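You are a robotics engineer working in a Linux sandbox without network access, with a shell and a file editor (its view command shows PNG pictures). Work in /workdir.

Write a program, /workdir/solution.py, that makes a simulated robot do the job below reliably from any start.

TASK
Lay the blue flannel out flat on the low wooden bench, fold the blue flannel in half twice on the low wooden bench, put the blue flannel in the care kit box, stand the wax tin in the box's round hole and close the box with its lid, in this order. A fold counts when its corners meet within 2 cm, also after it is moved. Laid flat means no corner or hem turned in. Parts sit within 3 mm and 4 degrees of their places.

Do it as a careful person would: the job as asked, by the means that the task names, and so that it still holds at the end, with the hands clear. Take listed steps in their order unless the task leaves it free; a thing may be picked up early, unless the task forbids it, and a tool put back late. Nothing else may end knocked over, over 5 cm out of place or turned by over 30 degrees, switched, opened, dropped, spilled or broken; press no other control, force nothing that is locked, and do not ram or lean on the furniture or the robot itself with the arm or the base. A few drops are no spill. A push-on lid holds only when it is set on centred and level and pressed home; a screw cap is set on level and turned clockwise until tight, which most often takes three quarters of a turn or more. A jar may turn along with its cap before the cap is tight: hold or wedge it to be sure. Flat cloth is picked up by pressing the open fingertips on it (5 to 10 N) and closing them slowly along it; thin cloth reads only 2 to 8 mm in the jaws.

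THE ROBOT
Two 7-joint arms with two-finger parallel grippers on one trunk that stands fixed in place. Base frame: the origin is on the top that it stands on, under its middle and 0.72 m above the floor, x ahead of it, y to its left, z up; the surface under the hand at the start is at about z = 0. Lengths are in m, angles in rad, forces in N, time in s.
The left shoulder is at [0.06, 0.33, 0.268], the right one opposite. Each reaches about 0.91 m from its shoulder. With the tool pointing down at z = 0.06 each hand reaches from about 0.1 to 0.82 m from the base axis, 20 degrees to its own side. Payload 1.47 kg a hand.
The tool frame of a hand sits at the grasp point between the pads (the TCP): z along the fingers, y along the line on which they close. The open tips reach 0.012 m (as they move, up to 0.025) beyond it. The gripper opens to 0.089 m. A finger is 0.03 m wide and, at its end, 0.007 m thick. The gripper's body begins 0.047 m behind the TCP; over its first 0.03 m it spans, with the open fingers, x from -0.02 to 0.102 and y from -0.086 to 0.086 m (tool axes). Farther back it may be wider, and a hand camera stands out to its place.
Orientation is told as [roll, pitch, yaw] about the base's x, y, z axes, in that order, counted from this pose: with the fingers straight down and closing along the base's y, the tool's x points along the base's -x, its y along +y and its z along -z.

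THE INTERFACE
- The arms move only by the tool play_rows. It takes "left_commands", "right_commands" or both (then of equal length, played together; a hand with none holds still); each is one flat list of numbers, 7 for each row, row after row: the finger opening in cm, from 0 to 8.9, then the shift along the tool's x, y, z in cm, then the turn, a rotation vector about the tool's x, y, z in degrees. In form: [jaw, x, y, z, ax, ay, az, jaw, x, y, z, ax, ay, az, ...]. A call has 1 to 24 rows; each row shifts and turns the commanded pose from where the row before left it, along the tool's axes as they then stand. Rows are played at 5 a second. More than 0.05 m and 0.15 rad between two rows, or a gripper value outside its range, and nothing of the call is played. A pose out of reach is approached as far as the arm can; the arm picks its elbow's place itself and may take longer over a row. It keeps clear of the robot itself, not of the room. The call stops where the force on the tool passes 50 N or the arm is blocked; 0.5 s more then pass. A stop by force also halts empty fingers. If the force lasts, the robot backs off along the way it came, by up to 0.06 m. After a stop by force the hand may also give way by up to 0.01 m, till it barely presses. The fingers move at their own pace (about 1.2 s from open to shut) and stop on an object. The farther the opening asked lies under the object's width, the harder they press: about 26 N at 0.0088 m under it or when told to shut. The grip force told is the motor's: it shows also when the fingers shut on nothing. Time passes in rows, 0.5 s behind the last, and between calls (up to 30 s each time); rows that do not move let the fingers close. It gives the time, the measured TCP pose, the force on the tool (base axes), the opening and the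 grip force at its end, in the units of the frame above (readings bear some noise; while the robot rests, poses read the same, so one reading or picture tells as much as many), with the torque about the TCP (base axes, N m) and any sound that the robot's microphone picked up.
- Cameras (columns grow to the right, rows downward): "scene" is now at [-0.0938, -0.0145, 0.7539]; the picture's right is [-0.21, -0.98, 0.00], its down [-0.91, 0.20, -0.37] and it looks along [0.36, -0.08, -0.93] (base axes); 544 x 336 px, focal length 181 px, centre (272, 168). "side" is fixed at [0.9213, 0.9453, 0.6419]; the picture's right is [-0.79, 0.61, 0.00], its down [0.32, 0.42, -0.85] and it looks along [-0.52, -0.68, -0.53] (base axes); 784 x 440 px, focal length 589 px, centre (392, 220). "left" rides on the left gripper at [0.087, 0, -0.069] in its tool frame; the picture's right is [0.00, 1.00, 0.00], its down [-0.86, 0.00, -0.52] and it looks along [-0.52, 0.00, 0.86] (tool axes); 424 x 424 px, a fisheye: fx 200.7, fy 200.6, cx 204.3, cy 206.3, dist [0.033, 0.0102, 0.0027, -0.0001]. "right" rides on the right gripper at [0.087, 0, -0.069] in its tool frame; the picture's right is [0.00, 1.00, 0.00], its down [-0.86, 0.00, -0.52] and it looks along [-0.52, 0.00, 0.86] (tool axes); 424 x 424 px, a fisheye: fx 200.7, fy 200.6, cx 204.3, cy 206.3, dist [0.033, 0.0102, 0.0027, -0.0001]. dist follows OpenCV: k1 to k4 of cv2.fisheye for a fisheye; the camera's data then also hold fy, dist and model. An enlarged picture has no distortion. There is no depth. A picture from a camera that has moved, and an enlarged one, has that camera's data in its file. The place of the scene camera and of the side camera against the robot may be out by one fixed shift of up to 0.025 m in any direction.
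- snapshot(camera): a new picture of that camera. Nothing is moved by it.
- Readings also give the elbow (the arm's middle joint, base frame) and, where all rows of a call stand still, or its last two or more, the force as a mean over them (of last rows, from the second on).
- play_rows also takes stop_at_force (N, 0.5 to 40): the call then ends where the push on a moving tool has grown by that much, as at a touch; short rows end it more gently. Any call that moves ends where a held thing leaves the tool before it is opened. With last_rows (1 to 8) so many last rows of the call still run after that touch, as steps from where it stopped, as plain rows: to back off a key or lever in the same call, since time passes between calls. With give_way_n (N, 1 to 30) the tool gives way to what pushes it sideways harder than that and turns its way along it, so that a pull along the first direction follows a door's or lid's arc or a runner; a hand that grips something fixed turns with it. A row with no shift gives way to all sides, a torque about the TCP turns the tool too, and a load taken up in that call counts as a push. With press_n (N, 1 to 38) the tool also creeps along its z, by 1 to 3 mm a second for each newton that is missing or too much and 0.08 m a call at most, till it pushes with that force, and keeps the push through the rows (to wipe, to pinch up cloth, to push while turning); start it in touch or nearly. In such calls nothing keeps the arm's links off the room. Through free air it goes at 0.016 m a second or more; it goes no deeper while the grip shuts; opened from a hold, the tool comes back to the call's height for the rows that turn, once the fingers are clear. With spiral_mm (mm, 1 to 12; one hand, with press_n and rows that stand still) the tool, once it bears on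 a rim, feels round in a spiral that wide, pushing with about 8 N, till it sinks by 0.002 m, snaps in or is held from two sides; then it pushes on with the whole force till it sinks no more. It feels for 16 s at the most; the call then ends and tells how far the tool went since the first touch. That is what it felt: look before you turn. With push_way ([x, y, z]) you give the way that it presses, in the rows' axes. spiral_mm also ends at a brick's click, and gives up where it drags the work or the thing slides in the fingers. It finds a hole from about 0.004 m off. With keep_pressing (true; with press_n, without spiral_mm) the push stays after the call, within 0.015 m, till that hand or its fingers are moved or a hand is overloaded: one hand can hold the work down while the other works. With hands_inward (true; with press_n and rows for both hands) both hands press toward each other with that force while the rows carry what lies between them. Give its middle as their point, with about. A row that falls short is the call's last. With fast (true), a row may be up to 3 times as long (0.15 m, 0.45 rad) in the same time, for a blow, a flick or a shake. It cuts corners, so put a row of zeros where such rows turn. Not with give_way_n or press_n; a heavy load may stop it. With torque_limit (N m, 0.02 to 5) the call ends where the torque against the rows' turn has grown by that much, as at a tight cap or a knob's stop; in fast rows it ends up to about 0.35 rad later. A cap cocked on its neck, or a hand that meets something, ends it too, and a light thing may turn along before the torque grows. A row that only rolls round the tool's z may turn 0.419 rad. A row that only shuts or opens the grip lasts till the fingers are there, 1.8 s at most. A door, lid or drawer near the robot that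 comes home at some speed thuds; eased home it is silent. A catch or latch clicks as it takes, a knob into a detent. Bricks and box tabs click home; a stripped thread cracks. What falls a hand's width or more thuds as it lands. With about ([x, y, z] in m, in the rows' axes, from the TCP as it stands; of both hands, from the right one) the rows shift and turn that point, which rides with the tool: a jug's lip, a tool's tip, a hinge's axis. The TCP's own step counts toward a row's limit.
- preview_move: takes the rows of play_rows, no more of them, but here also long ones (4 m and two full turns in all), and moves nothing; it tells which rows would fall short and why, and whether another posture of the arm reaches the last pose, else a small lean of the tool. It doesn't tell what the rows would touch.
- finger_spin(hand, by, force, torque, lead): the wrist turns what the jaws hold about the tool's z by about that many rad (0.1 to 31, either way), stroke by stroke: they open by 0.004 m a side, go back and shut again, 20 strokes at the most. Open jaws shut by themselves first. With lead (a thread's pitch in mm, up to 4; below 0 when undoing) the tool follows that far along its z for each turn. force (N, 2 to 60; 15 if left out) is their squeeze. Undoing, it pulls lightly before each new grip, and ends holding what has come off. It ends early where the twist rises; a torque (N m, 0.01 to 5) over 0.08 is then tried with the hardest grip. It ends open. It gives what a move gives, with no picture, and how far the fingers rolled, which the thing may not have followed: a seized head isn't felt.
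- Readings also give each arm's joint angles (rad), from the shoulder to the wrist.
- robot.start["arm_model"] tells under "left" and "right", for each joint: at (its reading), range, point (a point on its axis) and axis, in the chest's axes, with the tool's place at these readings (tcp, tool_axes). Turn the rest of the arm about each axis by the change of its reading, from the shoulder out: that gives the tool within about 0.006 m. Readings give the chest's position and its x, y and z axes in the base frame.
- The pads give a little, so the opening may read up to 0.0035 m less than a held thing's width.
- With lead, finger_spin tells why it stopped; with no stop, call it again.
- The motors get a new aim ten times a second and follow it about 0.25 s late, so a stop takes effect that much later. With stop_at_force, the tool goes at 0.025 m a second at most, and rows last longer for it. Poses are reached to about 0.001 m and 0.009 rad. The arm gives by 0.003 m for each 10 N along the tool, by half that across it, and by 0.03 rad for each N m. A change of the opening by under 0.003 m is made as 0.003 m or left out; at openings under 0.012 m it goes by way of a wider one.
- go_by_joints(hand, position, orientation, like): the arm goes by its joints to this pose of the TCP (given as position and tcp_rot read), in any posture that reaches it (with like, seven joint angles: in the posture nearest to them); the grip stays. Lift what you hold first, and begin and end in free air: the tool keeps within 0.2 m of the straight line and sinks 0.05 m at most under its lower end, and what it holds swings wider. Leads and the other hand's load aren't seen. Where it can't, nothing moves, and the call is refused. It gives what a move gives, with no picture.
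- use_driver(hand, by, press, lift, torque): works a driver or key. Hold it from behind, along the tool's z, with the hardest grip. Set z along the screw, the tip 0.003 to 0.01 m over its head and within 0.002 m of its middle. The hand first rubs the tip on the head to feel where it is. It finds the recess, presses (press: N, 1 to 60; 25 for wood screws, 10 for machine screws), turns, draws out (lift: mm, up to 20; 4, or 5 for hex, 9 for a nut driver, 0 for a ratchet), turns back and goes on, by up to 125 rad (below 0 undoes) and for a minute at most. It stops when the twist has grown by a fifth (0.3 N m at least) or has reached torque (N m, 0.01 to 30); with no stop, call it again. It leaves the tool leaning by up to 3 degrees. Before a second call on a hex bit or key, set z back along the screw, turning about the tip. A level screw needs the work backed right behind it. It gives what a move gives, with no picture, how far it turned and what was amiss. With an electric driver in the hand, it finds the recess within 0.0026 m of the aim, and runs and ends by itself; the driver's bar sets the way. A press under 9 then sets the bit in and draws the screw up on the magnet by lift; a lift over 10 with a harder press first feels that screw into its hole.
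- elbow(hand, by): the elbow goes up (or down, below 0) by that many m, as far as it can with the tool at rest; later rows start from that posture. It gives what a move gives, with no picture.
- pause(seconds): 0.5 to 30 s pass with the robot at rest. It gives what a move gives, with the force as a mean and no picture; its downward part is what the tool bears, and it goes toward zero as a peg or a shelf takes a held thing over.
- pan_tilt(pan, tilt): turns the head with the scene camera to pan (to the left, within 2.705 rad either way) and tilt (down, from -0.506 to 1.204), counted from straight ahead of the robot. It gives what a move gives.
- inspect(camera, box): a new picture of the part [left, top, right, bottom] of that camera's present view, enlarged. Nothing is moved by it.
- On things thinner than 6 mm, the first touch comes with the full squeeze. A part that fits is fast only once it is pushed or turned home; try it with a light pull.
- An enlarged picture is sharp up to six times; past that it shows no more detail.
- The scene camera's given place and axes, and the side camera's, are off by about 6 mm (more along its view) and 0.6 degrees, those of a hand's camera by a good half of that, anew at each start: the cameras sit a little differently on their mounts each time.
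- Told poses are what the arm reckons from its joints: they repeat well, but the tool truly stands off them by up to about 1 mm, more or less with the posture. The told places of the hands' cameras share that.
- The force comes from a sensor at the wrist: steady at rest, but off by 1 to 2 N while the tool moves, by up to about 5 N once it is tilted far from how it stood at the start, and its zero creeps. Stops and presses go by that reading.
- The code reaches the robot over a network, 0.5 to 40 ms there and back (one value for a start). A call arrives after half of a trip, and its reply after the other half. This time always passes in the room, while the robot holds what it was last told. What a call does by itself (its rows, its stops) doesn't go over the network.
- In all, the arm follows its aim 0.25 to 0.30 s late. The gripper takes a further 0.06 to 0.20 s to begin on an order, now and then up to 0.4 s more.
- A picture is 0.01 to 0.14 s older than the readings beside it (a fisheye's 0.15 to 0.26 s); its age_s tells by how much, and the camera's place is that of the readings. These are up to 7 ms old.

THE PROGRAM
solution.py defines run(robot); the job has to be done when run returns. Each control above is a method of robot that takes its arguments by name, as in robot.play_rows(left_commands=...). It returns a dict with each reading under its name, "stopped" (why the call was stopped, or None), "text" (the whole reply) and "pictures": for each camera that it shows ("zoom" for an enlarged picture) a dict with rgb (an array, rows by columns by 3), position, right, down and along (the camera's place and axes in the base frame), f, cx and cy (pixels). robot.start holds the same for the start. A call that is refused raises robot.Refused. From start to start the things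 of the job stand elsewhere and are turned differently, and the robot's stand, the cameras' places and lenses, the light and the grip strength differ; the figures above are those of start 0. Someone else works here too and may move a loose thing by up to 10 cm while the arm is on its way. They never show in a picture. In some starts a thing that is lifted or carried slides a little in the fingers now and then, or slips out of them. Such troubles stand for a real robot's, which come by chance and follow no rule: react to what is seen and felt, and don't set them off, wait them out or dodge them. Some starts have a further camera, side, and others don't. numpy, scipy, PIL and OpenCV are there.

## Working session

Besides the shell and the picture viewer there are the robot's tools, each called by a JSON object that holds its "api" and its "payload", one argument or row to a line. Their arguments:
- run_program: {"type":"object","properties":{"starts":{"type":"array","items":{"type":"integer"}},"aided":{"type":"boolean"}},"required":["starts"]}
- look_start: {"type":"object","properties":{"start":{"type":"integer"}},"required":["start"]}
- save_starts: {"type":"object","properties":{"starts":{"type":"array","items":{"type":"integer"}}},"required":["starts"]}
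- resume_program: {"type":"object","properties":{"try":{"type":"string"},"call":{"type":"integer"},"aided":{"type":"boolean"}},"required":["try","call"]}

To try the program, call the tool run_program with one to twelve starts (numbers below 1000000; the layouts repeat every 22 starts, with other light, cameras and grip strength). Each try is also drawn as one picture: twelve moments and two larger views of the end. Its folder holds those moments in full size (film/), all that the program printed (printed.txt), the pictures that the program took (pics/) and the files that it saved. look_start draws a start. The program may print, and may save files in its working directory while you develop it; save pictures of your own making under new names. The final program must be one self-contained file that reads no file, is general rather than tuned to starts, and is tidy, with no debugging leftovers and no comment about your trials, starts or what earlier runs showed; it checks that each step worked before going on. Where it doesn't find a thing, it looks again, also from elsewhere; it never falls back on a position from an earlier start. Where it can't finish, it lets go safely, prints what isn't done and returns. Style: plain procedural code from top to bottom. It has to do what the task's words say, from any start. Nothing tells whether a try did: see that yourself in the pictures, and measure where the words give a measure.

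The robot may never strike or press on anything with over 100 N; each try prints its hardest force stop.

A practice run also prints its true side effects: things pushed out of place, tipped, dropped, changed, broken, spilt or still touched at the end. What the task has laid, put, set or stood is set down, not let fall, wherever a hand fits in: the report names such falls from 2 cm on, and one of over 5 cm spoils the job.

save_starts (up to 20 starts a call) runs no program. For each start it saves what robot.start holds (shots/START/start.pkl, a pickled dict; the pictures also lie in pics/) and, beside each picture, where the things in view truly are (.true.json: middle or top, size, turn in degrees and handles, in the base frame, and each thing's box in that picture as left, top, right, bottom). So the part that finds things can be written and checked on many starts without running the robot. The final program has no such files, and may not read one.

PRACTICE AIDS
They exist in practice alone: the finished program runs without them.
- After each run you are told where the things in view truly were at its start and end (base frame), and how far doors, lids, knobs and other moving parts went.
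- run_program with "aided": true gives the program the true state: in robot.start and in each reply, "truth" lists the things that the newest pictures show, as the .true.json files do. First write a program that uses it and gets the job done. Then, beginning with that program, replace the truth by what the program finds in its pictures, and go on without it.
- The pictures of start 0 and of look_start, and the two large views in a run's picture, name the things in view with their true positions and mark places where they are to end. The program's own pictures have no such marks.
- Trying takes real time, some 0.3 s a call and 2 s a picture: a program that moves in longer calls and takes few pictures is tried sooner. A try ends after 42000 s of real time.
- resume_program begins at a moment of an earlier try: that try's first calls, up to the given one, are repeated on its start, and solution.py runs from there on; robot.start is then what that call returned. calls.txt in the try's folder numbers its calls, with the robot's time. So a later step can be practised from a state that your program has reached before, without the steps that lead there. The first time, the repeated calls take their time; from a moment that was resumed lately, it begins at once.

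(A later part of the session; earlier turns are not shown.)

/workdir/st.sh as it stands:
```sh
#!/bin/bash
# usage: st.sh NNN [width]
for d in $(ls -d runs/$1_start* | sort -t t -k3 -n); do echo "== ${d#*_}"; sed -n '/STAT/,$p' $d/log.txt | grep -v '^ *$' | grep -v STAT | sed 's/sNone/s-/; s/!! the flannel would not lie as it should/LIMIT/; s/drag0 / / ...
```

{"api": "run_program", "payload": {
  "starts": [0,1,5,6,7,11,12,14,15,17,22,23],
  "aided": true
}}

```text
start 0: the program ran to its end; ended at 532 s after 311 calls; force stops 0; side effects: none; picture: runs/046_start0/film.png
truly, at the start (base frame, m): blue flannel middle [0.418, 0.038, 0.019], its own corners [[0.378, -0.034, 0.003], [0.475, 0.015, 0.002], [0.465, 0.14, 0.003], [0.331, 0.003, 0.003]], 28% lying open; low wooden bench top [0.297, 0.099, 0.0], turned 45.0 degrees; care kit box inside top [0.711, 0.159, 0.005], turned 45.0 degrees; red wax tin middle [0.146, -0.088, 0.016], turned 47.0 degrees; maple box lid middle [0.263, -0.256, 0.018], turned 51.0 degrees; care kit box middle [0.686, 0.184, 0.022], turned 45.0 degrees
truly, at the end (base frame, m): blue flannel middle [0.37, 0.212, 0.006], its own corners [[0.334, 0.017, 0.004], [0.534, 0.163, 0.006], [0.368, 0.344, 0.001], [0.212, 0.208, 0.001]], 76% lying open; low wooden bench top [0.297, 0.099, 0.0], turned 45.0 degrees; care kit box inside top [0.711, 0.159, 0.005], turned 45.0 degrees; red wax tin middle [0.146, -0.088, 0.016], turned 47.0 degrees; maple box lid middle [0.263, -0.256, 0.018], turned 51.0 degrees
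k 0
real 5353

start 1: the program ran to its end; ended at 546 s after 323 calls; force stops 0; side effects: none; picture: runs/046_start1/film.png
truly, at the start (base frame, m): blue flannel middle [0.445, 0.057, 0.017], its own corners [[0.433, -0.042, 0.017], [0.512, 0.041, 0.001], [0.443, 0.183, 0.001], [0.349, 0.013, 0.002]], 29% lying open; low wooden bench top [0.297, 0.17, 0.0], turned 45.0 degrees; care kit box inside top [0.711, 0.23, 0.005], turned 45.0 degrees; red wax tin middle [0.124, -0.018, 0.016], turned 48.0 degrees; maple box lid middle [0.24, -0.173, 0.018], turned -57.0 degrees
truly, at the end (base frame, m): blue flannel middle [0.359, 0.208, 0.002], its own corners [[0.379, -0.003, 0.001], [0.555, 0.233, 0.001], [0.341, 0.417, 0.001], [0.157, 0.192, 0.001]], 97% lying open; low wooden bench top [0.297, 0.17, 0.0], turned 45.0 degrees; care kit box inside top [0.711, 0.23, 0.005], turned 45.0 degrees; red wax tin middle [0.124, -0.018, 0.016], turned 48.0 degrees; maple box lid middle [0.24, -0.173, 0.018], turned -57.0 degrees; care kit box middle [0.686, 0.254, 0.022], turned 45.0 degrees
k 1
real 4612

start 5: the program ran to its end; ended at 552 s after 343 calls; force stops 0; side effects: none; picture: runs/046_start5/film.png
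truly, at the start (base frame, m): blue flannel middle [0.444, -0.025, 0.018], its own corners [[0.41, -0.104, 0.007], [0.509, -0.055, 0.002], [0.454, 0.104, 0.001], [0.348, -0.061, 0.003]], 28% lying open; low wooden bench top [0.262, 0.134, 0.0], turned 45.0 degrees; care kit box inside top [0.675, 0.194, 0.005], turned 45.0 degrees; red wax tin middle [0.093, -0.043, 0.016], turned 56.0 degrees; maple box lid middle [0.226, -0.195, 0.018], turned -42.0 degrees; care kit box middle [0.651, 0.219, 0.022], turned 45.0 degrees
truly, at the end (base frame, m): blue flannel middle [0.414, 0.265, 0.013], its own corners [[0.517, 0.141, 0.001], [0.45, 0.351, 0.001], [0.45, 0.317, 0.001], [0.442, 0.304, 0.004]], 29% lying open; low wooden bench top [0.262, 0.134, 0.0], turned 45.0 degrees; care kit box inside top [0.675, 0.194, 0.005], turned 45.0 degrees; red wax tin middle [0.093, -0.043, 0.016], turned 56.0 degrees; maple box lid middle [0.226, -0.195, 0.018], turned -42.0 degrees; care kit box middle [0.651, 0.219, 0.022], turned 45.0 degrees
k 2
real 4669

start 6: the program ran to its end; ended at 663 s after 411 calls; force stops 0; side effects: none; picture: runs/046_start6/film.png
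truly, at the start (base frame, m): blue flannel middle [0.403, 0.004, 0.016], its own corners [[0.372, -0.074, 0.001], [0.463, -0.011, 0.002], [0.434, 0.118, 0.001], [0.284, -0.06, 0.001]], 35% lying open; low wooden bench top [0.332, 0.134, 0.0], turned 45.0 degrees; care kit box inside top [0.746, 0.194, 0.005], turned 45.0 degrees; red wax tin middle [0.157, -0.056, 0.016], turned 46.0 degrees; maple box lid middle [0.31, -0.206, 0.019], turned 157.0 degrees
truly, at the end (base frame, m): blue flannel middle [0.426, 0.114, 0.003], its own corners [[0.433, -0.076, 0.001], [0.565, 0.138, 0.001], [0.389, 0.313, 0.001], [0.225, 0.088, 0.002]], 89% lying open; low wooden bench top [0.332, 0.134, 0.0], turned 45.0 degrees; care kit box inside top [0.746, 0.194, 0.005], turned 45.0 degrees; red wax tin middle [0.157, -0.056, 0.016], turned 46.0 degrees; maple box lid middle [0.311, -0.206, 0.018], turned 156.0 degrees
k 3
real 5556

start 7: the program ran to its end; ended at 411 s after 279 calls; force stops 0; side effects: none; picture: runs/046_start7/film.png
truly, at the start (base frame, m): blue flannel middle [0.428, 0.034, 0.019], its own corners [[0.406, -0.042, 0.001], [0.485, 0.033, 0.002], [0.453, 0.134, 0.003], [0.337, -0.018, 0.003]], 28% lying open; low wooden bench top [0.297, 0.17, 0.0], turned 45.0 degrees; care kit box inside top [0.711, 0.23, 0.005], turned 45.0 degrees; red wax tin middle [0.124, -0.022, 0.016], turned 55.0 degrees; maple box lid middle [0.24, -0.205, 0.018], turned 54.0 degrees; care kit box middle [0.686, 0.254, 0.022], turned 45.0 degrees
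truly, at the end (base frame, m): blue flannel middle [0.707, 0.234, 0.008], its own corners [[0.606, 0.236, 0.009], [0.61, 0.237, 0.008], [0.607, 0.24, 0.006], [0.61, 0.244, 0.01]], 26% lying open; low wooden bench top [0.297, 0.17, 0.0], turned 45.0 degrees; care kit box inside top [0.711, 0.23, 0.005], turned 45.0 degrees; red wax tin middle [0.615, 0.324, 0.021], turned 30.0 degrees; maple box lid middle [0.687, 0.254, 0.056], turned 45.0 degrees; care kit box middle [0.686, 0.254, 0.022], turned 45.0 degrees
k 4
real 3000

start 11: the program ran to its end; ended at 562 s after 313 calls; force stops 0; side effects: none; picture: runs/046_start11/film.png
truly, at the start (base frame, m): blue flannel middle [0.455, 0.08, 0.018], its own corners [[0.439, -0.001, 0.006], [0.512, 0.077, 0.001], [0.465, 0.193, 0.001], [0.364, 0.019, 0.004]], 30% lying open; low wooden bench top [0.297, 0.17, 0.0], turned 45.0 degrees; care kit box inside top [0.711, 0.23, 0.005], turned 45.0 degrees; red wax tin middle [0.124, -0.026, 0.016], turned 47.0 degrees; maple box lid middle [0.26, -0.179, 0.018], turned 114.0 degrees; care kit box middle [0.686, 0.254, 0.022], turned 45.0 degrees
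truly, at the end (base frame, m): blue flannel middle [0.472, 0.065, 0.006], its own corners [[0.378, 0.187, 0.001], [0.433, -0.011, 0.001], [0.637, 0.047, 0.009], [0.402, 0.2, 0.001]], 49% lying open; low wooden bench top [0.297, 0.17, 0.0], turned 45.0 degrees; care kit box inside top [0.711, 0.23, 0.005], turned 45.0 degrees; red wax tin middle [0.124, -0.026, 0.016], turned 47.0 degrees; maple box lid middle [0.26, -0.185, 0.018], turned 113.0 degrees; care kit box middle [0.686, 0.254, 0.022], turned 45.0 degrees
k 5
real 5284

start 12: the program ran to its end; ended at 612 s after 348 calls; force stops 0; side effects: none; picture: runs/046_start12/film.png
truly, at the start (base frame, m): blue flannel middle [0.47, 0.024, 0.017], its own corners [[0.439, -0.069, 0.006], [0.533, -0.004, 0.002], [0.523, 0.118, 0.016], [0.35, -0.02, 0.002]], 34% lying open; low wooden bench top [0.332, 0.134, 0.0], turned 45.0 degrees; care kit box inside top [0.746, 0.194, 0.005], turned 45.0 degrees; red wax tin middle [0.159, -0.041, 0.016], turned 52.0 degrees; maple box lid middle [0.28, -0.231, 0.018], turned -58.0 degrees; care kit box middle [0.721, 0.219, 0.022], turned 45.0 degrees
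truly, at the end (base frame, m): blue flannel middle [0.494, 0.039, 0.003], its own corners [[0.685, 0.061, 0.001], [0.489, 0.226, 0.01], [0.287, 0.029, 0.001], [0.477, -0.142, 0.001]], 88% lying open; low wooden bench top [0.332, 0.134, 0.0], turned 45.0 degrees; care kit box inside top [0.746, 0.194, 0.005], turned 45.0 degrees; red wax tin middle [0.159, -0.041, 0.016], turned 52.0 degrees; maple box lid middle [0.28, -0.233, 0.018], turned -59.0 degrees
k 6
real 5990

start 14: the program ran to its end; ended at 647 s after 362 calls; force stops 0; side effects: none; picture: runs/046_start14/film.png
truly, at the start (base frame, m): blue flannel middle [0.415, 0.028, 0.018], its own corners [[0.378, -0.056, 0.002], [0.477, 0.006, 0.002], [0.456, 0.149, 0.001], [0.29, -0.001, 0.003]], 34% lying open; low wooden bench top [0.297, 0.17, 0.0], turned 45.0 degrees; care kit box inside top [0.711, 0.23, 0.005], turned 45.0 degrees; red wax tin middle [0.133, -0.009, 0.016], turned 32.0 degrees; maple box lid middle [0.234, -0.159, 0.018], turned 126.0 degrees; care kit box middle [0.686, 0.254, 0.022], turned 45.0 degrees
truly, at the end (base frame, m): blue flannel middle [0.435, 0.062, 0.005], its own corners [[0.361, -0.001, 0.001], [0.344, 0.036, 0.001], [0.348, 0.011, 0.003], [0.377, -0.003, 0.001]], 27% lying open; low wooden bench top [0.297, 0.17, 0.0], turned 45.0 degrees; care kit box inside top [0.711, 0.23, 0.005], turned 45.0 degrees; red wax tin middle [0.133, -0.009, 0.016], turned 32.0 degrees; maple box lid middle [0.234, -0.159, 0.018], turned 126.0 degrees; care kit box middle [0.686, 0.254, 0.022], turned 45.0 degrees
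k 7
real 6359

start 15: the program ran to its end; ended at 504 s after 329 calls; force stops 0; side effects: none; picture: runs/046_start15/film.png
truly, at the start (base frame, m): blue flannel middle [0.386, 0.048, 0.017], its own corners [[0.338, -0.012, 0.004], [0.444, 0.015, 0.002], [0.451, 0.122, 0.014], [0.267, 0.028, 0.005]], 29% lying open; low wooden bench top [0.297, 0.17, 0.0], turned 45.0 degrees; care kit box inside top [0.711, 0.23, 0.005], turned 45.0 degrees; red wax tin middle [0.126, -0.04, 0.016], turned 70.0 degrees; maple box lid middle [0.284, -0.179, 0.018], turned 112.0 degrees
truly, at the end (base frame, m): blue flannel middle [0.706, 0.229, 0.009], its own corners [[0.603, 0.232, 0.009], [0.61, 0.23, 0.008], [0.607, 0.238, 0.007], [0.613, 0.242, 0.013]], 26% lying open; low wooden bench top [0.297, 0.17, 0.0], turned 45.0 degrees; care kit box inside top [0.715, 0.228, 0.005], turned 45.0 degrees; red wax tin middle [0.62, 0.323, 0.021], turned 40.0 degrees; maple box lid middle [0.69, 0.253, 0.056], turned -136.0 degrees; care kit box middle [0.69, 0.253, 0.022], turned 45.0 degrees
k 8
real 3668

start 17: the program ran to its end; ended at 504 s after 340 calls; force stops 0; side effects: none; picture: runs/046_start17/film.png
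truly, at the start (base frame, m): blue flannel middle [0.455, 0.062, 0.017], its own corners [[0.452, -0.009, 0.001], [0.529, 0.059, 0.002], [0.454, 0.166, 0.004], [0.364, 0.005, 0.003]], 30% lying open; low wooden bench top [0.297, 0.17, 0.0], turned 45.0 degrees; care kit box inside top [0.711, 0.23, 0.005], turned 45.0 degrees; red wax tin middle [0.112, -0.021, 0.016], turned 51.0 degrees; maple box lid middle [0.25, -0.18, 0.018], turned 116.0 degrees
truly, at the end (base frame, m): blue flannel middle [0.716, 0.238, 0.01], its own corners [[0.619, 0.243, 0.008], [0.62, 0.228, 0.008], [0.619, 0.243, 0.006], [0.615, 0.241, 0.009]], 27% lying open; low wooden bench top [0.297, 0.17, 0.0], turned 45.0 degrees; care kit box inside top [0.714, 0.234, 0.005], turned 46.0 degrees; red wax tin middle [0.618, 0.329, 0.021], turned 1.0 degrees; maple box lid middle [0.69, 0.258, 0.056], turned -134.0 degrees; care kit box middle [0.689, 0.258, 0.022], turned 46.0 degrees
k 9
real 3632

start 22: the program ran to its end; ended at 584 s after 343 calls; force stops 0; side effects: none; picture: runs/046_start22/film.png
truly, at the start (base frame, m): blue flannel middle [0.418, 0.038, 0.019], its own corners [[0.378, -0.034, 0.003], [0.475, 0.015, 0.002], [0.465, 0.14, 0.003], [0.331, 0.003, 0.003]], 28% lying open; low wooden bench top [0.297, 0.099, 0.0], turned 45.0 degrees; care kit box inside top [0.711, 0.159, 0.005], turned 45.0 degrees; red wax tin middle [0.146, -0.088, 0.016], turned 47.0 degrees; maple box lid middle [0.263, -0.256, 0.018], turned 51.0 degrees; care kit box middle [0.686, 0.184, 0.022], turned 45.0 degrees
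truly, at the end (base frame, m): blue flannel middle [0.374, 0.039, 0.005], its own corners [[0.318, 0.125, 0.01], [0.322, 0.101, 0.007], [0.311, 0.115, 0.001], [0.326, 0.114, 0.001]], 27% lying open; low wooden bench top [0.297, 0.099, 0.0], turned 45.0 degrees; care kit box inside top [0.711, 0.159, 0.005], turned 45.0 degrees; red wax tin middle [0.146, -0.088, 0.016], turned 47.0 degrees; maple box lid middle [0.263, -0.256, 0.018], turned 51.0 degrees
k 10
real 5344

start 23: the program ran to its end; ended at 595 s after 319 calls; force stops 0; side effects: none; picture: runs/046_start23/film.png
truly, at the start (base frame, m): blue flannel middle [0.445, 0.057, 0.017], its own corners [[0.433, -0.042, 0.017], [0.512, 0.041, 0.001], [0.443, 0.183, 0.001], [0.349, 0.013, 0.002]], 29% lying open; low wooden bench top [0.297, 0.17, 0.0], turned 45.0 degrees; care kit box inside top [0.711, 0.23, 0.005], turned 45.0 degrees; red wax tin middle [0.124, -0.018, 0.016], turned 48.0 degrees; maple box lid middle [0.24, -0.173, 0.018], turned -57.0 degrees; care kit box middle [0.686, 0.254, 0.022], turned 45.0 degrees
truly, at the end (base frame, m): blue flannel middle [0.389, 0.219, 0.013], its own corners [[0.24, 0.224, 0.001], [0.419, 0.242, 0.001], [0.425, 0.251, 0.001], [0.274, 0.247, 0.003]], 33% lying open; low wooden bench top [0.297, 0.17, 0.0], turned 45.0 degrees; care kit box inside top [0.711, 0.23, 0.005], turned 45.0 degrees; red wax tin middle [0.124, -0.018, 0.016], turned 48.0 degrees; maple box lid middle [0.24, -0.173, 0.018], turned -57.0 degrees; care kit box middle [0.686, 0.254, 0.022], turned 45.0 degrees
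k 11
real 6907
```

```bash
cd /workdir; ./st.sh 046 300
```

```text
== start0
 30s s- a0.29 [ 60 109] o0.28 z56: (l2* r3) tease l2(60,26):70 
 59s s- a0.36 [ 94 106] o0.37 z50: (l2* r3) (60,56)z1.0 l2.6 (60,60)z0.0 r2.9 span262 
 128s s- a0.96 D16/18 [269 283 286 291] o0.95 z15: hem0 302 lx:43/rx:43 
 149s s0 a0.99 D15/18 [286 289 292 294] o0.98 z8: diag 13 in45 pull10.3 
 169s s0 a1.00 D-3/-2 [289 293 293 294] o0.98 z7: way-60 turn-15 tip0.35 l2.9/r2.9 sym-128,-128,126,133 l2.9/r2.9 
 208s s1 a0.52 [1 4] o0.51 z11: hem l way8 turn-22 tip0.55 
   g51 l3.5/r3.5 sym120,-130,-127,118 l3.5/r3.2 
 248s s- a0.28 [40] o0.28 z18: 0(-6 9 z1) 1(20 -20 z1) 2(-5 2 z1) 3(-8 9 z4) askew0.0/1.1 peel-78/100 skim p3.5 z6.3 l6.1 skim p2.5 z6.7 l4.8 skim p1.5 z7.3 l5.1 skim p1.5 z6.6 l4.5 skim p3.5 z7.4 r0.0 skim p5.5 z6.1 r0.0 skim p7.5 z7.0 r0.0 skim p9.5 z5.9 r1.9 !! stopped in row 1 (right hand): the 
 402s s- a0.21 [73] o0.21 z55: askew0.0/1.1 peel103/124 skim p3.5 z5.1 l3.5 skim p2.5 z7.1 l1.9 skim p3.5 z4.3 r2.9 span156 
 478s s- a0.78 [148 189 234 238] o0.76 z36: (lx* rx)drag90 tease lx(22,42):70 
 506s s- a0.83 [198 208 240 280] o0.81 z29: hem0 240 lx:95/rx:38 LIMIT
== start1
 31s s- a0.30 [102 116] o0.29 z60: (l2* r3)drag37 tease l2(60,50):70 tease r3(60,28):54 share0.99 
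 67s s- a0.43 [125 139 207 213] o0.43 z45: (l2* r3) (60,60)z0.0 l2.6 (60,60)z0.3 r2.6 span257 
 130s s- a0.97 D18/13 [274 281 289 291] o0.94 z15: hem0 304 lx:42/rx:39 
 150s s0 a1.01 D14/16 [288 291 294 299] o1.00 z7: diag 13 in45 pull9.5 
 169s s0 a1.01 D-1/-2 [292 293 296 298] o1.00 z6: way-51 turn-7 tip0.35 l5.1/r2.9 sym-131,-132,124,131 !! the fingers got a poor bite 
 217s s- a0.97 D-3/-3 [275 283 292 297] o0.96 z14: hem1 275 lx:40/rx:40 
 238s s- a1.00 D-6/-6 [285 294 296 297] o0.99 z6: hem2 296 l1:8/r0:28 
 260s s0 a1.00 D-9/-11 [287 296 296 298] o0.99 z6: diag 20 in45 pull6.0 
 280s s0 a1.01 D-1/-2 [291 296 297 298] o1.00 z6: way-47 turn0 tip0.35 l2.9/r3.2 sym-130,-130,127,132 l2.9/r2.9 
 322s s1 a0.52 [2 5] o0.51 z9: hem l way13 turn-30 tip0.55 
   g54 l11.2/r3.5 sym122,-133,-130,122 
   g44 l11.2/r4.8 sym121,-134,-129,121 !! the fingers got a poor bite 
 388s s- a0.51 [2 7] o0.50 z17: askew0.0/0.0 peel131/242 skim p3.5 z2.6 l0.3 skim p5.5 z2.2 l2.6 skim p3.5 z3.0 r8.3 skim p2.5 z2.9 r0.0 skim p4.5 z3.0 r2.6 span262 
 485s s- a0.93 D-5/-1 [267 270 288 291] o0.91 z17: hem0 291 lx:48/rx:29 
 505s s- a0.96 D-8/-7 [271 284 291 295] o0.94 z15: hem1 273 lx:41/rx:0 
 525s s- a0.97 D25/24 [273 288 293 293] o0.95 z14: hem2 273 l1:0/rx:41 LIMIT
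== start5
 31s s- a0.28 [ 76 111] o0.28 z54: (l2* r3)drag36 tease r3(60,40):46 
 66s s- a0.33 [111 130 167 202] o0.33 z47: (l2* r3) (58,50)z-0.3 l2.6 (60,50)z0.0 r3.2 span245 
 126s s- a0.95 D27/26 [272 280 282 290] o0.94 z15: hem0 289 lx:42/rx:40 
 147s s0 a1.00 D17/12 [289 290 294 296] o1.00 z8: diag 13 in45 pull8.4 
 170s s0 a1.01 D1/-2 [290 293 294 297] o1.00 z8: way-54 turn-7 tip0.35 l2.9/r2.9 sym-132,-111,119,129 !! the fingers got a poor bite 
 218s s- a0.94 D10/7 [262 278 294 295] o0.93 z14: (l1* r0) (60,60)z0.4 l2.9 (60,60)z0.5 r2.9 span257 
 290s s- a0.98 D9/2 [281 284 291 296] o0.95 z13: hem0 299 lx:40/rx:40 
 308s s0 a1.00 D6/2 [291 292 293 296] o1.00 z8: diag 13 in45 pull5.0 
 330s s0 a1.00 D-0/-4 [291 291 293 295] o1.00 z8: way-158 turn67 tip0.35 l2.9/r2.6 sym-130,-128,130,129 l2.9/r2.6 
 375s s1 a0.52 [2 7] o0.51 z12: hem l way104 turn-7 tip0.55 
   g51 l2.6/r3.5 sym-132,126,126,-135 
   g57 l3.5/r5.1 sym-124,106,116,-136 !! the left hand fell short 
 452s s- a0.16 [50] o0.16 z55: 0(28 -10 z6) 1(-21 2 z1) 2(-5 5 z1) 3(-2 3 z1) drag out skim p3.5 z6.8 l7.0 skim p2.5 z7.0 l4.5 skim p1.5 z8.3 l4.5 skim p1.5 z8.5 l4.5 
 520s s- a0.25 [16 29] o0.26 z47: (l1* r0) tease l1(32,18):70 tease r0(60,20):70 share1.00 LIMIT
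== start6
 32s s- a0.35 [ 89 111] o0.35 z52: (l2* rx)drag195 tease l2(60,28):70 
 60s s- a0.33 [ 89 111] o0.33 z51: (l2* rx)drag140 tease l2(28,50):70 
 88s s- a0.37 [103 103] o0.37 z46: (l2* r3) (42,60)z-0.2 l2.7 (40,60)z0.5 r2.7 span251 
 160s s- a0.83 [229 269 272 286] o0.83 z26: (lx r0*)drag17 (60,60)z-0.2 r3.2 !! no second corner can be taken 
 236s s- a0.86 D39/40 [246 262 272 285] o0.85 z23: refused !! stopped in row 3 (left hand): the arm was blocked (arm near the other arm);  
 280s s- a0.95 D20/19 [273 280 290 292] o0.94 z13: askew0.0/0.0 peel-38/225 skim p3.5 z1.9 l3.5 skim p2.5 z2.6 l2.5 skim p3.5 z1.8 r0.0 skim p5.5 z1.6 r1.5 skim p7.5 z1.6 r2.5 span245 
 368s s- a0.92 D28/25 [250 284 286 293] o0.91 z23: hem0 284 lx:45/rx:69 
 388s s- a0.99 D12/11 [284 293 294 295] o0.99 z11: hem1 284 lx:35/rx:0 
 410s s0 a1.00 D14/13 [289 290 293 296] o0.99 z8: diag 13 in45 pull8.8 
 430s s- a1.01 D4/2 [289 290 295 296] o1.00 z10: hem2 296 lx:27/rx:27 
 450s s0 a1.01 D4/5 [288 296 297 297] o0.99 z7: diag 13 in45 pull6.1 
 468s s0 a1.01 D-1/-1 [293 293 296 296] o1.00 z6: way-151 turn60 tip0.35 l2.7/r2.7 sym-131,-128,131,132 l2.7/r2.7 
 513s s1 a0.52 [2 5] o0.51 z9: hem l way-77 turn-15 tip0.55 
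   g54 l11.5/r6.5 sym-126,126,125,-132 
   g44 l12.0/r6.0 sym-125,123,124,-133 !! the fingers got a poor bite 
 582s s- a0.51 [ 3 13] o0.50 z17: askew0.0/0.0 peel28/244 skim p3.5 z2.7 l7.3 skim p2.5 z3.1 l2.0 skim p3.5 z2.5 r0.0 skim p5.5 z2.4 r2.7 span264 LIMIT
== start7
 31s s- a0.28 [ 73 106] o0.28 z55: (l2* r3) tease l2(60,28):70 
 59s s- a0.36 [ 87 106] o0.36 z51: (l2* r3) (60,40)z0.1 l2.3 (60,60)z-0.1 r2.6 span257 
 127s s- a0.98 D22/18 [277 282 286 289] o0.96 z15: hem0 305 lx:41/rx:41 
 148s s0 a1.01 D18/19 [286 290 294 296] o0.98 z7: diag 13 in45 pull10.5 
 167s s0 a1.02 D1/0 [291 294 295 296] o1.00 z7: way-54 turn-7 tip0.35 l2.6/r2.6 sym-130,-130,128,131 l2.6/r2.6 
 207s s1 a0.53 [2 4] o0.51 z9: hem l way14 turn-22 tip0.55 
   g51 l5.0/r3.3 sym130,-134,-135,129 l5.0/r3.3 
 243s s2 a0.27 [11] o0.27 z16: 0(5 2 z2) 1(1 -2 z2) 2(-6 -0 z1) 3(0 -1 z8) dress5  F-0.1 
 256s s2 a0.27 [10] o0.27 z16: 0(4 2 z3) 1(0 -2 z2) 2(-6 -1 z1) 3(1 1 z6) l6.9 l4.3 l4.3 
 283s s2 a0.26 [12] o0.26 z23: 0(5 0 z9) 1(1 -2 z8) 2(1 2 z6) 3(-7 -1 z12) dress5  F0.2 
 296s s2 a0.26 [9] o0.26 z22: 0(4 -0 z9) 1(0 -3 z8) 2(1 2 z6) 3(-5 2 z10) @298
 l51.5 held x-9.2 z-21.0 s0.79/1.03 !! the tin has slid in the fingers l50.5 held x-0.0 z-13.0 s1.08/1.05 touch0.9 top36.4 tin off1.4 @361
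 lid z11.3 t0.9 l24.1 held x0.9 z0.9 a0.3 s0.93 touch-0.4 lid z49.0 t0.5 top47.7 pressed47.7 @409
== start11
 34s s- a0.30 [ 78 107] o0.30 z55: (l2* r3) tease l2(60,34):70 
 63s s- a0.38 [103 104] o0.39 z47: (l2* r3) (60,60)z-0.7 l2.7 (60,60)z0.2 r2.7 span262 
 140s s- a0.95 D20/14 [276 282 286 293] o0.94 z15: hem0 305 lx:42/rx:36 
 162s s0 a0.99 D12/11 [288 288 294 296] o0.98 z7: diag 13 in45 pull8.0 
 181s s0 a1.01 D3/1 [290 294 297 297] o1.00 z7: way-63 turn-22 tip0.35 l3.2/r2.7 sym-132,-131,126,130 l2.7/r2.7 
 226s s1 a0.52 [1 6] o0.52 z12: hem l way5 turn-22 tip0.55 
   g54 l4.5/r4.5 sym125,-130,-133,116 l4.0/r4.5 
 269s s- a0.28 [26] o0.28 z27: 0(9 0 z1) 1(7 -11 z1) 2(-6 1 z2) 3(-9 10 z4) askew0.0/1.1 peel-180/101 skim p3.5 z6.8 l2.0 skim p3.5 z6.2 r2.7 span109 
 324s s- a0.48 [  9 167 276 281] o0.47 z23: askew0.0/0.0 peel39/242 skim p3.5 z1.7 l1.5 skim p5.5 z1.3 l2.5 skim p3.5 z4.3 r2.5 span262 
 385s s- a0.86 [228 262 289 293] o0.85 z27: hem0 302 lx:81/rx:81 
 410s s- a0.96 D-22/-15 [259 289 292 294] o0.96 z14: hem1 266 lx:45/rx:45 
 431s s0 a1.01 D-0/0 [291 292 293 298] o0.99 z6: way-156 turn68 tip0.35 l2.7/r4.5 sym132,129,-129,-130 l2.7/r2.5 
 478s s1 a0.51 [3 6] o0.51 z10: hem l way106 turn-8 tip0.55 
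   g54 l4.5/r4.5 sym126,-133,-121,125 l4.5/r4.0 
 518s s- a0.28 [23] o0.28 z26: 0(7 -4 z3) 1(9 -6 z4) 2(-9 9 z1) 3(-8 2 z1) askew0.0/1.1 peel-71/99 skim p3.5 z7.1 l2.5 skim p3.5 z7.2 r2.5 span107 LIMIT
== start12
 35s s- a0.34 [102 114] o0.34 z51: (l2 r3*) tease l2(60,28):70 tease r3(60,46):70 share0.42 
 69s s- a0.36 [114 118] o0.36 z51: (l2* r3) (44,34)z0.1 l2.9 (60,56)z0.3 r2.9 span259 
 142s s- a0.91 D27/27 [242 288 288 294] o0.91 z16: hem0 296 lx:73/rx:27 
 164s s0 a0.99 D23/25 [285 290 291 292] o0.98 z8: diag 13 in45 pull12.7 
 183s s0 a1.00 D-3/-1 [291 292 292 296] o0.98 z7: way-61 turn-22 tip0.35 l2.9/r2.9 sym-130,-133,127,130 l2.9/r2.9 
 222s s1 a0.51 [2 7] o0.51 z11: hem l way6 turn-22 tip0.55 
   g51 l2.9/r3.2 sym121,-126,-126,120 
   g57 l4.0/r3.6 sym116,-121,-115,113 l4.0/r3.6 
 278s s- a0.28 [28] o0.27 z19: 0(1 7 z3) 1(13 -13 z2) 2(-10 2 z2) 3(-3 4 z6) askew0.0/1.1 peel178/103 skim p3.5 z7.2 l2.9 skim p3.5 z6.2 r4.0 skim p2.5 z6.5 r2.9 span99 
 346s s- a0.47 [ 58 142 142 167] o0.45 z34: askew0.0/1.1 peel37/227 skim p3.5 z1.3 l2.9 skim p3.5 z3.5 r2.9 span235 
 402s s- a0.93 D11/12 [257 272 285 292] o0.91 z18: hem0 290 lx:61/rx:61 
 423s s0 a1.00 D8/5 [286 292 292 293] o0.98 z11: diag 31 in45 pull5.9 
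 444s s0 a1.01 D0/-4 [292 292 292 294] o0.99 z8: way-154 turn-15 tip0.35 l2.9/r3.2 sym-133,127,130,-128 l2.9/r2.9 
 483s s1 a0.52 [ 4 26] o0.51 z15: hem l way99 turn-15 tip0.55 !! the hands have no room to fold 
 500s s- a0.54 [ 4 26] o0.51 z15: askew0.0/0.0 peel26/250 skim p3.5 z2.6 l7.9 skim p2.5 z2.4 l1.6 skim p4.5 z1.9 l3.2 skim p3.5 z2.1 l2.9 skim p3.5 z2.8 r3.2 skim p2.5 z2.9 r2.9 span270 LIMIT
== start14
 30s s- a0.34 [104 117] o0.34 z57: (l2* rx)drag217 (60,60)z0.0 l2.3 (lx* r3) (60,60)z0.5 r3.0 span262 
 115s s- a0.97 D14/12 [274 283 290 290] o0.95 z15: hem0 303 lx:43/rx:42 
 135s s0 a1.00 D14/13 [288 289 293 294] o0.98 z6: diag 13 in45 pull8.6 
 154s s0 a1.01 D-0/-1 [290 293 294 294] o0.99 z7: way-51 turn-7 tip0.35 l3.4/r2.7 sym-131,-122,118,129 !! the fingers got a poor bite 
 203s s- a0.97 D3/2 [278 289 290 291] o0.95 z12: hem1 279 lx:37/rx:37 
 226s s0 a1.01 D0/-1 [291 293 294 296] o1.00 z6: way-46 turn0 tip0.35 l2.7/r2.7 sym-131,-131,128,129 l2.7/r2.7 
 265s s1 a0.52 [1 6] o0.52 z9: hem l way7 turn-38 tip0.55 
   g54 l4.9/r3.0 sym128,-129,-121,127 l4.6/r3.0 
 299s s- a0.29 [37] o0.28 z22: 0(8 -7 z1) 1(5 -3 z1) 2(-19 17 z9) 3(6 -7 z7) askew0.0/1.1 peel-171/110 skim p3.5 z7.0 l0.0 skim p5.5 z6.4 l2.7 skim p3.5 z6.5 r0.0 skim p5.5 z5.7 r0.0 skim p7.5 z5.8 r0.0 skim p9.5 z5.1 r4.2 span106 
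 412s s- a0.51 [ 94 143 270 271] o0.50 z30: askew0.0/1.1 peel36/224 skim p3.5 z1.6 l3.0 skim p3.5 z1.9 r2.3 span232 
 471s s- a0.93 D-23/-5 [251 279 282 290] o0.91 z19: hem0 284 lx:55/rx:55 
 490s s0 a1.01 D0/3 [293 293 296 298] o0.99 z6: way127 turn-7 tip0.35 l2.7/r2.7 sym132,130,-131,-130 l2.7/r2.7 
 530s s1 a0.52 [2 6] o0.52 z11: hem r way-9 turn-45 tip0.55 
   g54 l3.4/r6.5 sym-130,116,117,-128 l3.4/r5.3 
 568s s- a0.28 [23] o0.28 z21: 0(7 -4 z1) 1(8 -6 z3) 2(-6 11 z6) 3(-9 -1 z1) askew0.0/1.1 peel174/101 skim p3.5 z6.5 l5.3 skim p2.5 z7.2 l2.7 skim p3.5 z6.7 r0.0 skim p5.5 z6.7 r1.9 !! stopped in row 3 (right hand): the held thing left the tool;  LIMIT
== start15
 32s s- a0.29 [ 81 108] o0.29 z58: (l2* rx)drag219 tease l2(60,20):70 
 61s s- a0.35 [ 95 107] o0.35 z44: (l2* rx)drag205 tease l2(60,16):70 
 90s s- a0.39 [110 122 179 206] o0.40 z37: (l2* rx)drag221 (60,60)z0.5 l2.3 (lx* r3) (60,60)z0.0 r2.3 span257 
 172s s- a0.96 D17/10 [274 286 290 291] o0.97 z15: hem0 301 lx:45/rx:24 
 191s s- a0.98 D8/8 [283 291 291 295] o0.98 z11: hem1 283 l1:0/rx:28 
 213s s- a0.99 D9/9 [283 293 294 295] o0.98 z7: hem2 295 l2:28/r3:16 
 237s s0 a0.99 D11/10 [290 292 295 297] o0.99 z7: diag 13 in45 pull7.6 
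 258s s0 a1.00 D-1/-2 [291 294 296 298] o1.00 z7: way-70 turn-30 tip0.35 l2.8/r2.8 sym-130,-132,126,131 l2.8/r2.8 
 300s s1 a0.52 [3 6] o0.51 z12: hem l way5 turn-15 tip0.55 
   g51 l4.8/r3.7 sym126,-134,-135,109 l4.4/r3.2 
 338s s2 a0.28 [23] o0.27 z23: 0(7 4 z1) 1(6 -10 z1) 2(-5 -2 z1) 3(-8 8 z5) dress5  F0.5 
 351s s2 a0.28 [23] o0.28 z23: 0(7 3 z1) 1(5 -10 z1) 2(-5 -3 z1) 3(-7 9 z4) l3.7 l3.2 l3.2 
 379s s2 a0.25 [16] o0.26 z30: 0(6 1 z9) 1(3 -5 z8) 2(-1 4 z7) 3(-8 -0 z14) dress4  F0.0 
 392s s2 a0.26 [15] o0.26 z29: 0(6 1 z9) 1(3 -5 z8) 2(-1 3 z7) 3(-8 1 z12) @394
 l52.0 held x0.4 z-13.0 s1.05/0.83 touch9.2 spiral-3.2 top36.3 tin off1.1 @454
 lid z10.9 t0.6 l23.9 held x-0.6 z0.5 a0.2 s0.96 touch-0.4 lid z47.8 t0.5 top47.3 pressed47.3 @502
== start17
 31s s- a0.31 [ 89 103] o0.30 z50: (l2* r3)drag46 tease l2(60,20):70 tease r3(60,16):62 share0.82 
 66s s- a0.39 [124 131 170 224] o0.39 z54: (l2* rx)drag165 tease l2(60,24):70 
 94s s- a0.49 [115 149 222 236] o0.49 z52: (l2* r3) (60,60)z-0.1 l2.3 (60,60)z-0.3 r2.6 span267 
 161s s- a0.98 D20/15 [280 284 289 296] o0.96 z15: hem0 306 lx:39/rx:29 
 181s s0 a1.00 D9/10 [287 288 293 294] o0.99 z6: diag 13 in45 pull7.9 
 200s s0 a1.02 D-3/-2 [289 294 295 295] o1.00 z7: way-48 turn-7 tip0.35 l2.6/r2.6 sym-130,-130,123,130 l2.6/r2.6 
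 239s s1 a0.53 [2 4] o0.51 z11: hem l way13 turn-30 tip0.55 
   g54 l7.3/r3.3 sym121,-126,-125,122 l4.0/r3.3 
 280s s2 a0.28 [19] o0.27 z20: 0(-0 5 z1) 1(7 -11 z2) 2(-8 -0 z1) 3(1 7 z4) dress5  F0.4 
 293s s2 a0.28 [20] o0.27 z20: 0(0 4 z1) 1(8 -11 z2) 2(-8 -0 z1) 3(0 8 z3) l3.6 l3.6 l3.6 
 320s s2 a0.26 [14] o0.26 z28: 0(-3 3 z8) 1(7 -7 z8) 2(-3 3 z6) 3(-1 2 z11) dress5  F0.4 
 333s s2 a0.27 [14] o0.26 z28: 0(-3 2 z8) 1(7 -8 z8) 2(-3 2 z6) 3(-0 4 z9) @335
 l52.1 !! stopped in row 6 (left hand): the held thing left the tool;  l50.2 held x0.4 z-13.0 s1.08/1.10 touch0.0 top36.5 tin off1.5 @433
 lid z13.3 t0.5 l24.1 held x-0.1 z0.8 a0.1 s0.96 touch2.9 spiral-3.3 lid z49.9 t0.7 top47.5 pressed47.5 @501
== start22
 33s s- a0.28 [ 60 109] o0.28 z56: (l2* r3) tease l2(60,26):70 
 61s s- a0.36 [ 95 106] o0.37 z50: (l2* r3) (60,56)z-0.5 l2.8 (60,60)z-0.2 r2.3 span257 
 127s s- a0.97 D21/18 [276 283 287 293] o0.95 z14: hem0 304 lx:43/rx:43 
 148s s- a0.99 D9/12 [286 286 293 294] o0.98 z7: hem1 286 l2:15/rx:33 
 169s s0 a1.00 D7/10 [292 294 296 296] o0.99 z7: diag 13 in45 pull7.8 
 189s s0 a1.01 D-5/-2 [295 296 297 297] o1.00 z6: way-64 turn-22 tip0.35 l2.8/r2.8 sym-129,-134,128,132 l2.8/r2.8 
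 229s s1 a0.52 [2 3] o0.51 z12: hem l way3 turn-22 tip0.55 
   g51 l2.3/r6.4 sym127,-136,-133,128 
   g57 l3.9/r6.0 sym116,-127,-120,117 l3.9/r4.4 
 294s s- a0.28 [29] o0.27 z21: 0(-5 5 z2) 1(17 -9 z1) 2(-9 1 z1) 3(-3 3 z8) askew0.0/1.1 peel176/93 skim p3.5 z7.8 l2.8 skim p3.5 z6.1 r2.3 span101 
 349s s- a0.48 [11 27] o0.48 z18: askew0.0/1.1 peel34/234 skim p3.5 z2.5 l0.0 skim p5.5 z2.3 l2.8 skim p3.5 z2.7 r2.8 span254 
 415s s- a0.91 D42/26 [252 264 267 280] o0.89 z19: hem0 278 lx:64/rx:64 
 433s s- a1.00 D37/23 [279 281 282 290] o1.00 z17: hem1 283 lx:35/rx:35 
 452s s- a1.00 D17/6 [281 289 290 292] o0.98 z16: hem2 288 lx:32/rx:32 
 474s s0 a1.00 D23/13 [284 285 293 295] o0.98 z16: diag x3 in45 pull8.6 
 496s s0 a0.98 D5/-4 [283 285 288 292] o0.96 z16: way-119 turn15 tip0.35 l2.8/r2.8 sym-130,126,126,-129 l2.8/r2.8 
 535s s1 a0.52 [ 4 22] o0.51 z13: hem l way-6 turn22 tip0.55 
   g51 l8.5/r3.7 sym121,112,-133,-133 l4.4/r3.7 
 572s s2 a0.28 [24] o0.27 z27: 0(3 11 z19) 1(-4 -12 z12) 2(6 0 z1) 3(-4 0 z6) dress5  F0.1 LIMIT
== start23
 33s s- a0.29 [102 116] o0.29 z60: (l2* r3)drag37 tease l2(60,50):70 tease r3(60,30):54 share1.00 
 73s s- a0.43 [125 139 208 212] o0.43 z45: (l2* r3) (60,60)z-0.1 l2.9 (60,60)z-0.3 r2.9 span257 
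 139s s- a0.98 D19/15 [279 284 289 293] o0.96 z14: hem0 302 lx:40/rx:35 
 159s s0 a0.99 D14/13 [288 288 293 294] o0.99 z7: diag 13 in45 pull8.5 
 179s s0 a1.00 D-1/-3 [289 292 294 295] o1.00 z8: way-50 turn-7 tip0.35 l2.9/r2.4 sym-131,-131,125,130 l2.9/r2.4 
 218s s1 a0.51 [2 4] o0.51 z10: hem l way3 turn-38 tip0.55 
   g54 l3.5/r4.0 sym116,-130,-128,116 l3.5/r4.0 
 260s s- a0.29 [45] o0.29 z16: 0(-6 11 z1) 1(22 -21 z1) 2(-6 -2 z2) 3(-9 11 z4) askew0.0/1.1 peel-90/102 skim p3.5 z6.5 l0.0 skim p5.5 z6.5 l3.5 skim p4.5 z5.9 l2.4 skim p3.5 z4.4 r3.3 skim p2.5 z3.8 r2.9 span98 
 371s s- a0.24 [78] o0.24 z37: askew0.0/1.1 peel-29/88 skim p3.5 z6.7 l2.9 skim p3.5 z5.6 r4.0 skim p2.5 z6.5 r3.3 skim p1.5 z7.1 r9.2 skim p1.5 z6.2 r4.4 span84 
 456s s- a0.26 [54] o0.27 z32: askew0.0/1.1 peel132/98 skim p3.5 z6.6 l0.0 skim p5.5 z6.4 l3.3 skim p4.5 z6.2 l3.5 skim p3.5 z6.5 l3.3 skim p3.5 z5.3 r0.0 skim p5.5 z5.1 r0.0 skim p7.5 z4.7 r2.4 span94 LIMIT
```

```bash
cd /workdir; cat gath.py; python3 gath.py 7 260 046 | tail -3
```

```text
"""gath.py cols size NNN...: hem-hand pictures at second-fold gathers"""
exec(open('/workdir/dev.py').read())
import re
ims=[]
for r in sys.argv[3:]:
 for d in sorted(glob.glob(f'runs/{r}_start*'),key=lambda d:int(d.split('start')[1])):
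    L=open(d+'/log.txt').read()
    for e in events(d):
        if e['tag']!='gathered': continue
        p=e['pose']
        if np.linalg.norm(p['left'][:2]-p['right'][:2])>.2: continue
        m=re.search(r'\[ *%.1f +\d+\] gathered %s .* w ([\d.]+)'%(e['clock'],e['camera']),L) 
        if not m:
            ms=[x for x in re.finditer(r'\[ *([\d.]+) +\d+\] gathered %s .* w ([\d.]+)'%e['camera'],L) if abs(float(x[1])-e['clock'])<1.5]
            w=float(ms[0][2]) if ms else 0
        else: w=float(m[1])
        im=cv2.imread(e['file']); im=(255*(im/255.)**0.55).astype(np.uint8); H=int(sys.argv[2])
        ims.append((w,label(cv2.resize(im,(H,H),interpolation=cv2.INTER_AREA),'%s %s w%.1f z%.1f'%(d[5:].replace('_start','_'),e['camera'][0],1000*w,1000*p[e['camera']][2]))))
ims=[i for w,i in sorted(ims,key=lambda x:x[0])]
n=int(sys.argv[1]); rows=[np.hstack(ims[k:k+n]) for k in range(0,len(ims),n)]; W=max(r.shape[1] for r in rows)
cv2.imwrite('/tmp/a.png',np.vstack([np.pad(r,((0,0),(0,W-r.shape[1]),(0,0))) for r in rows])); print(len(ims))
20
```

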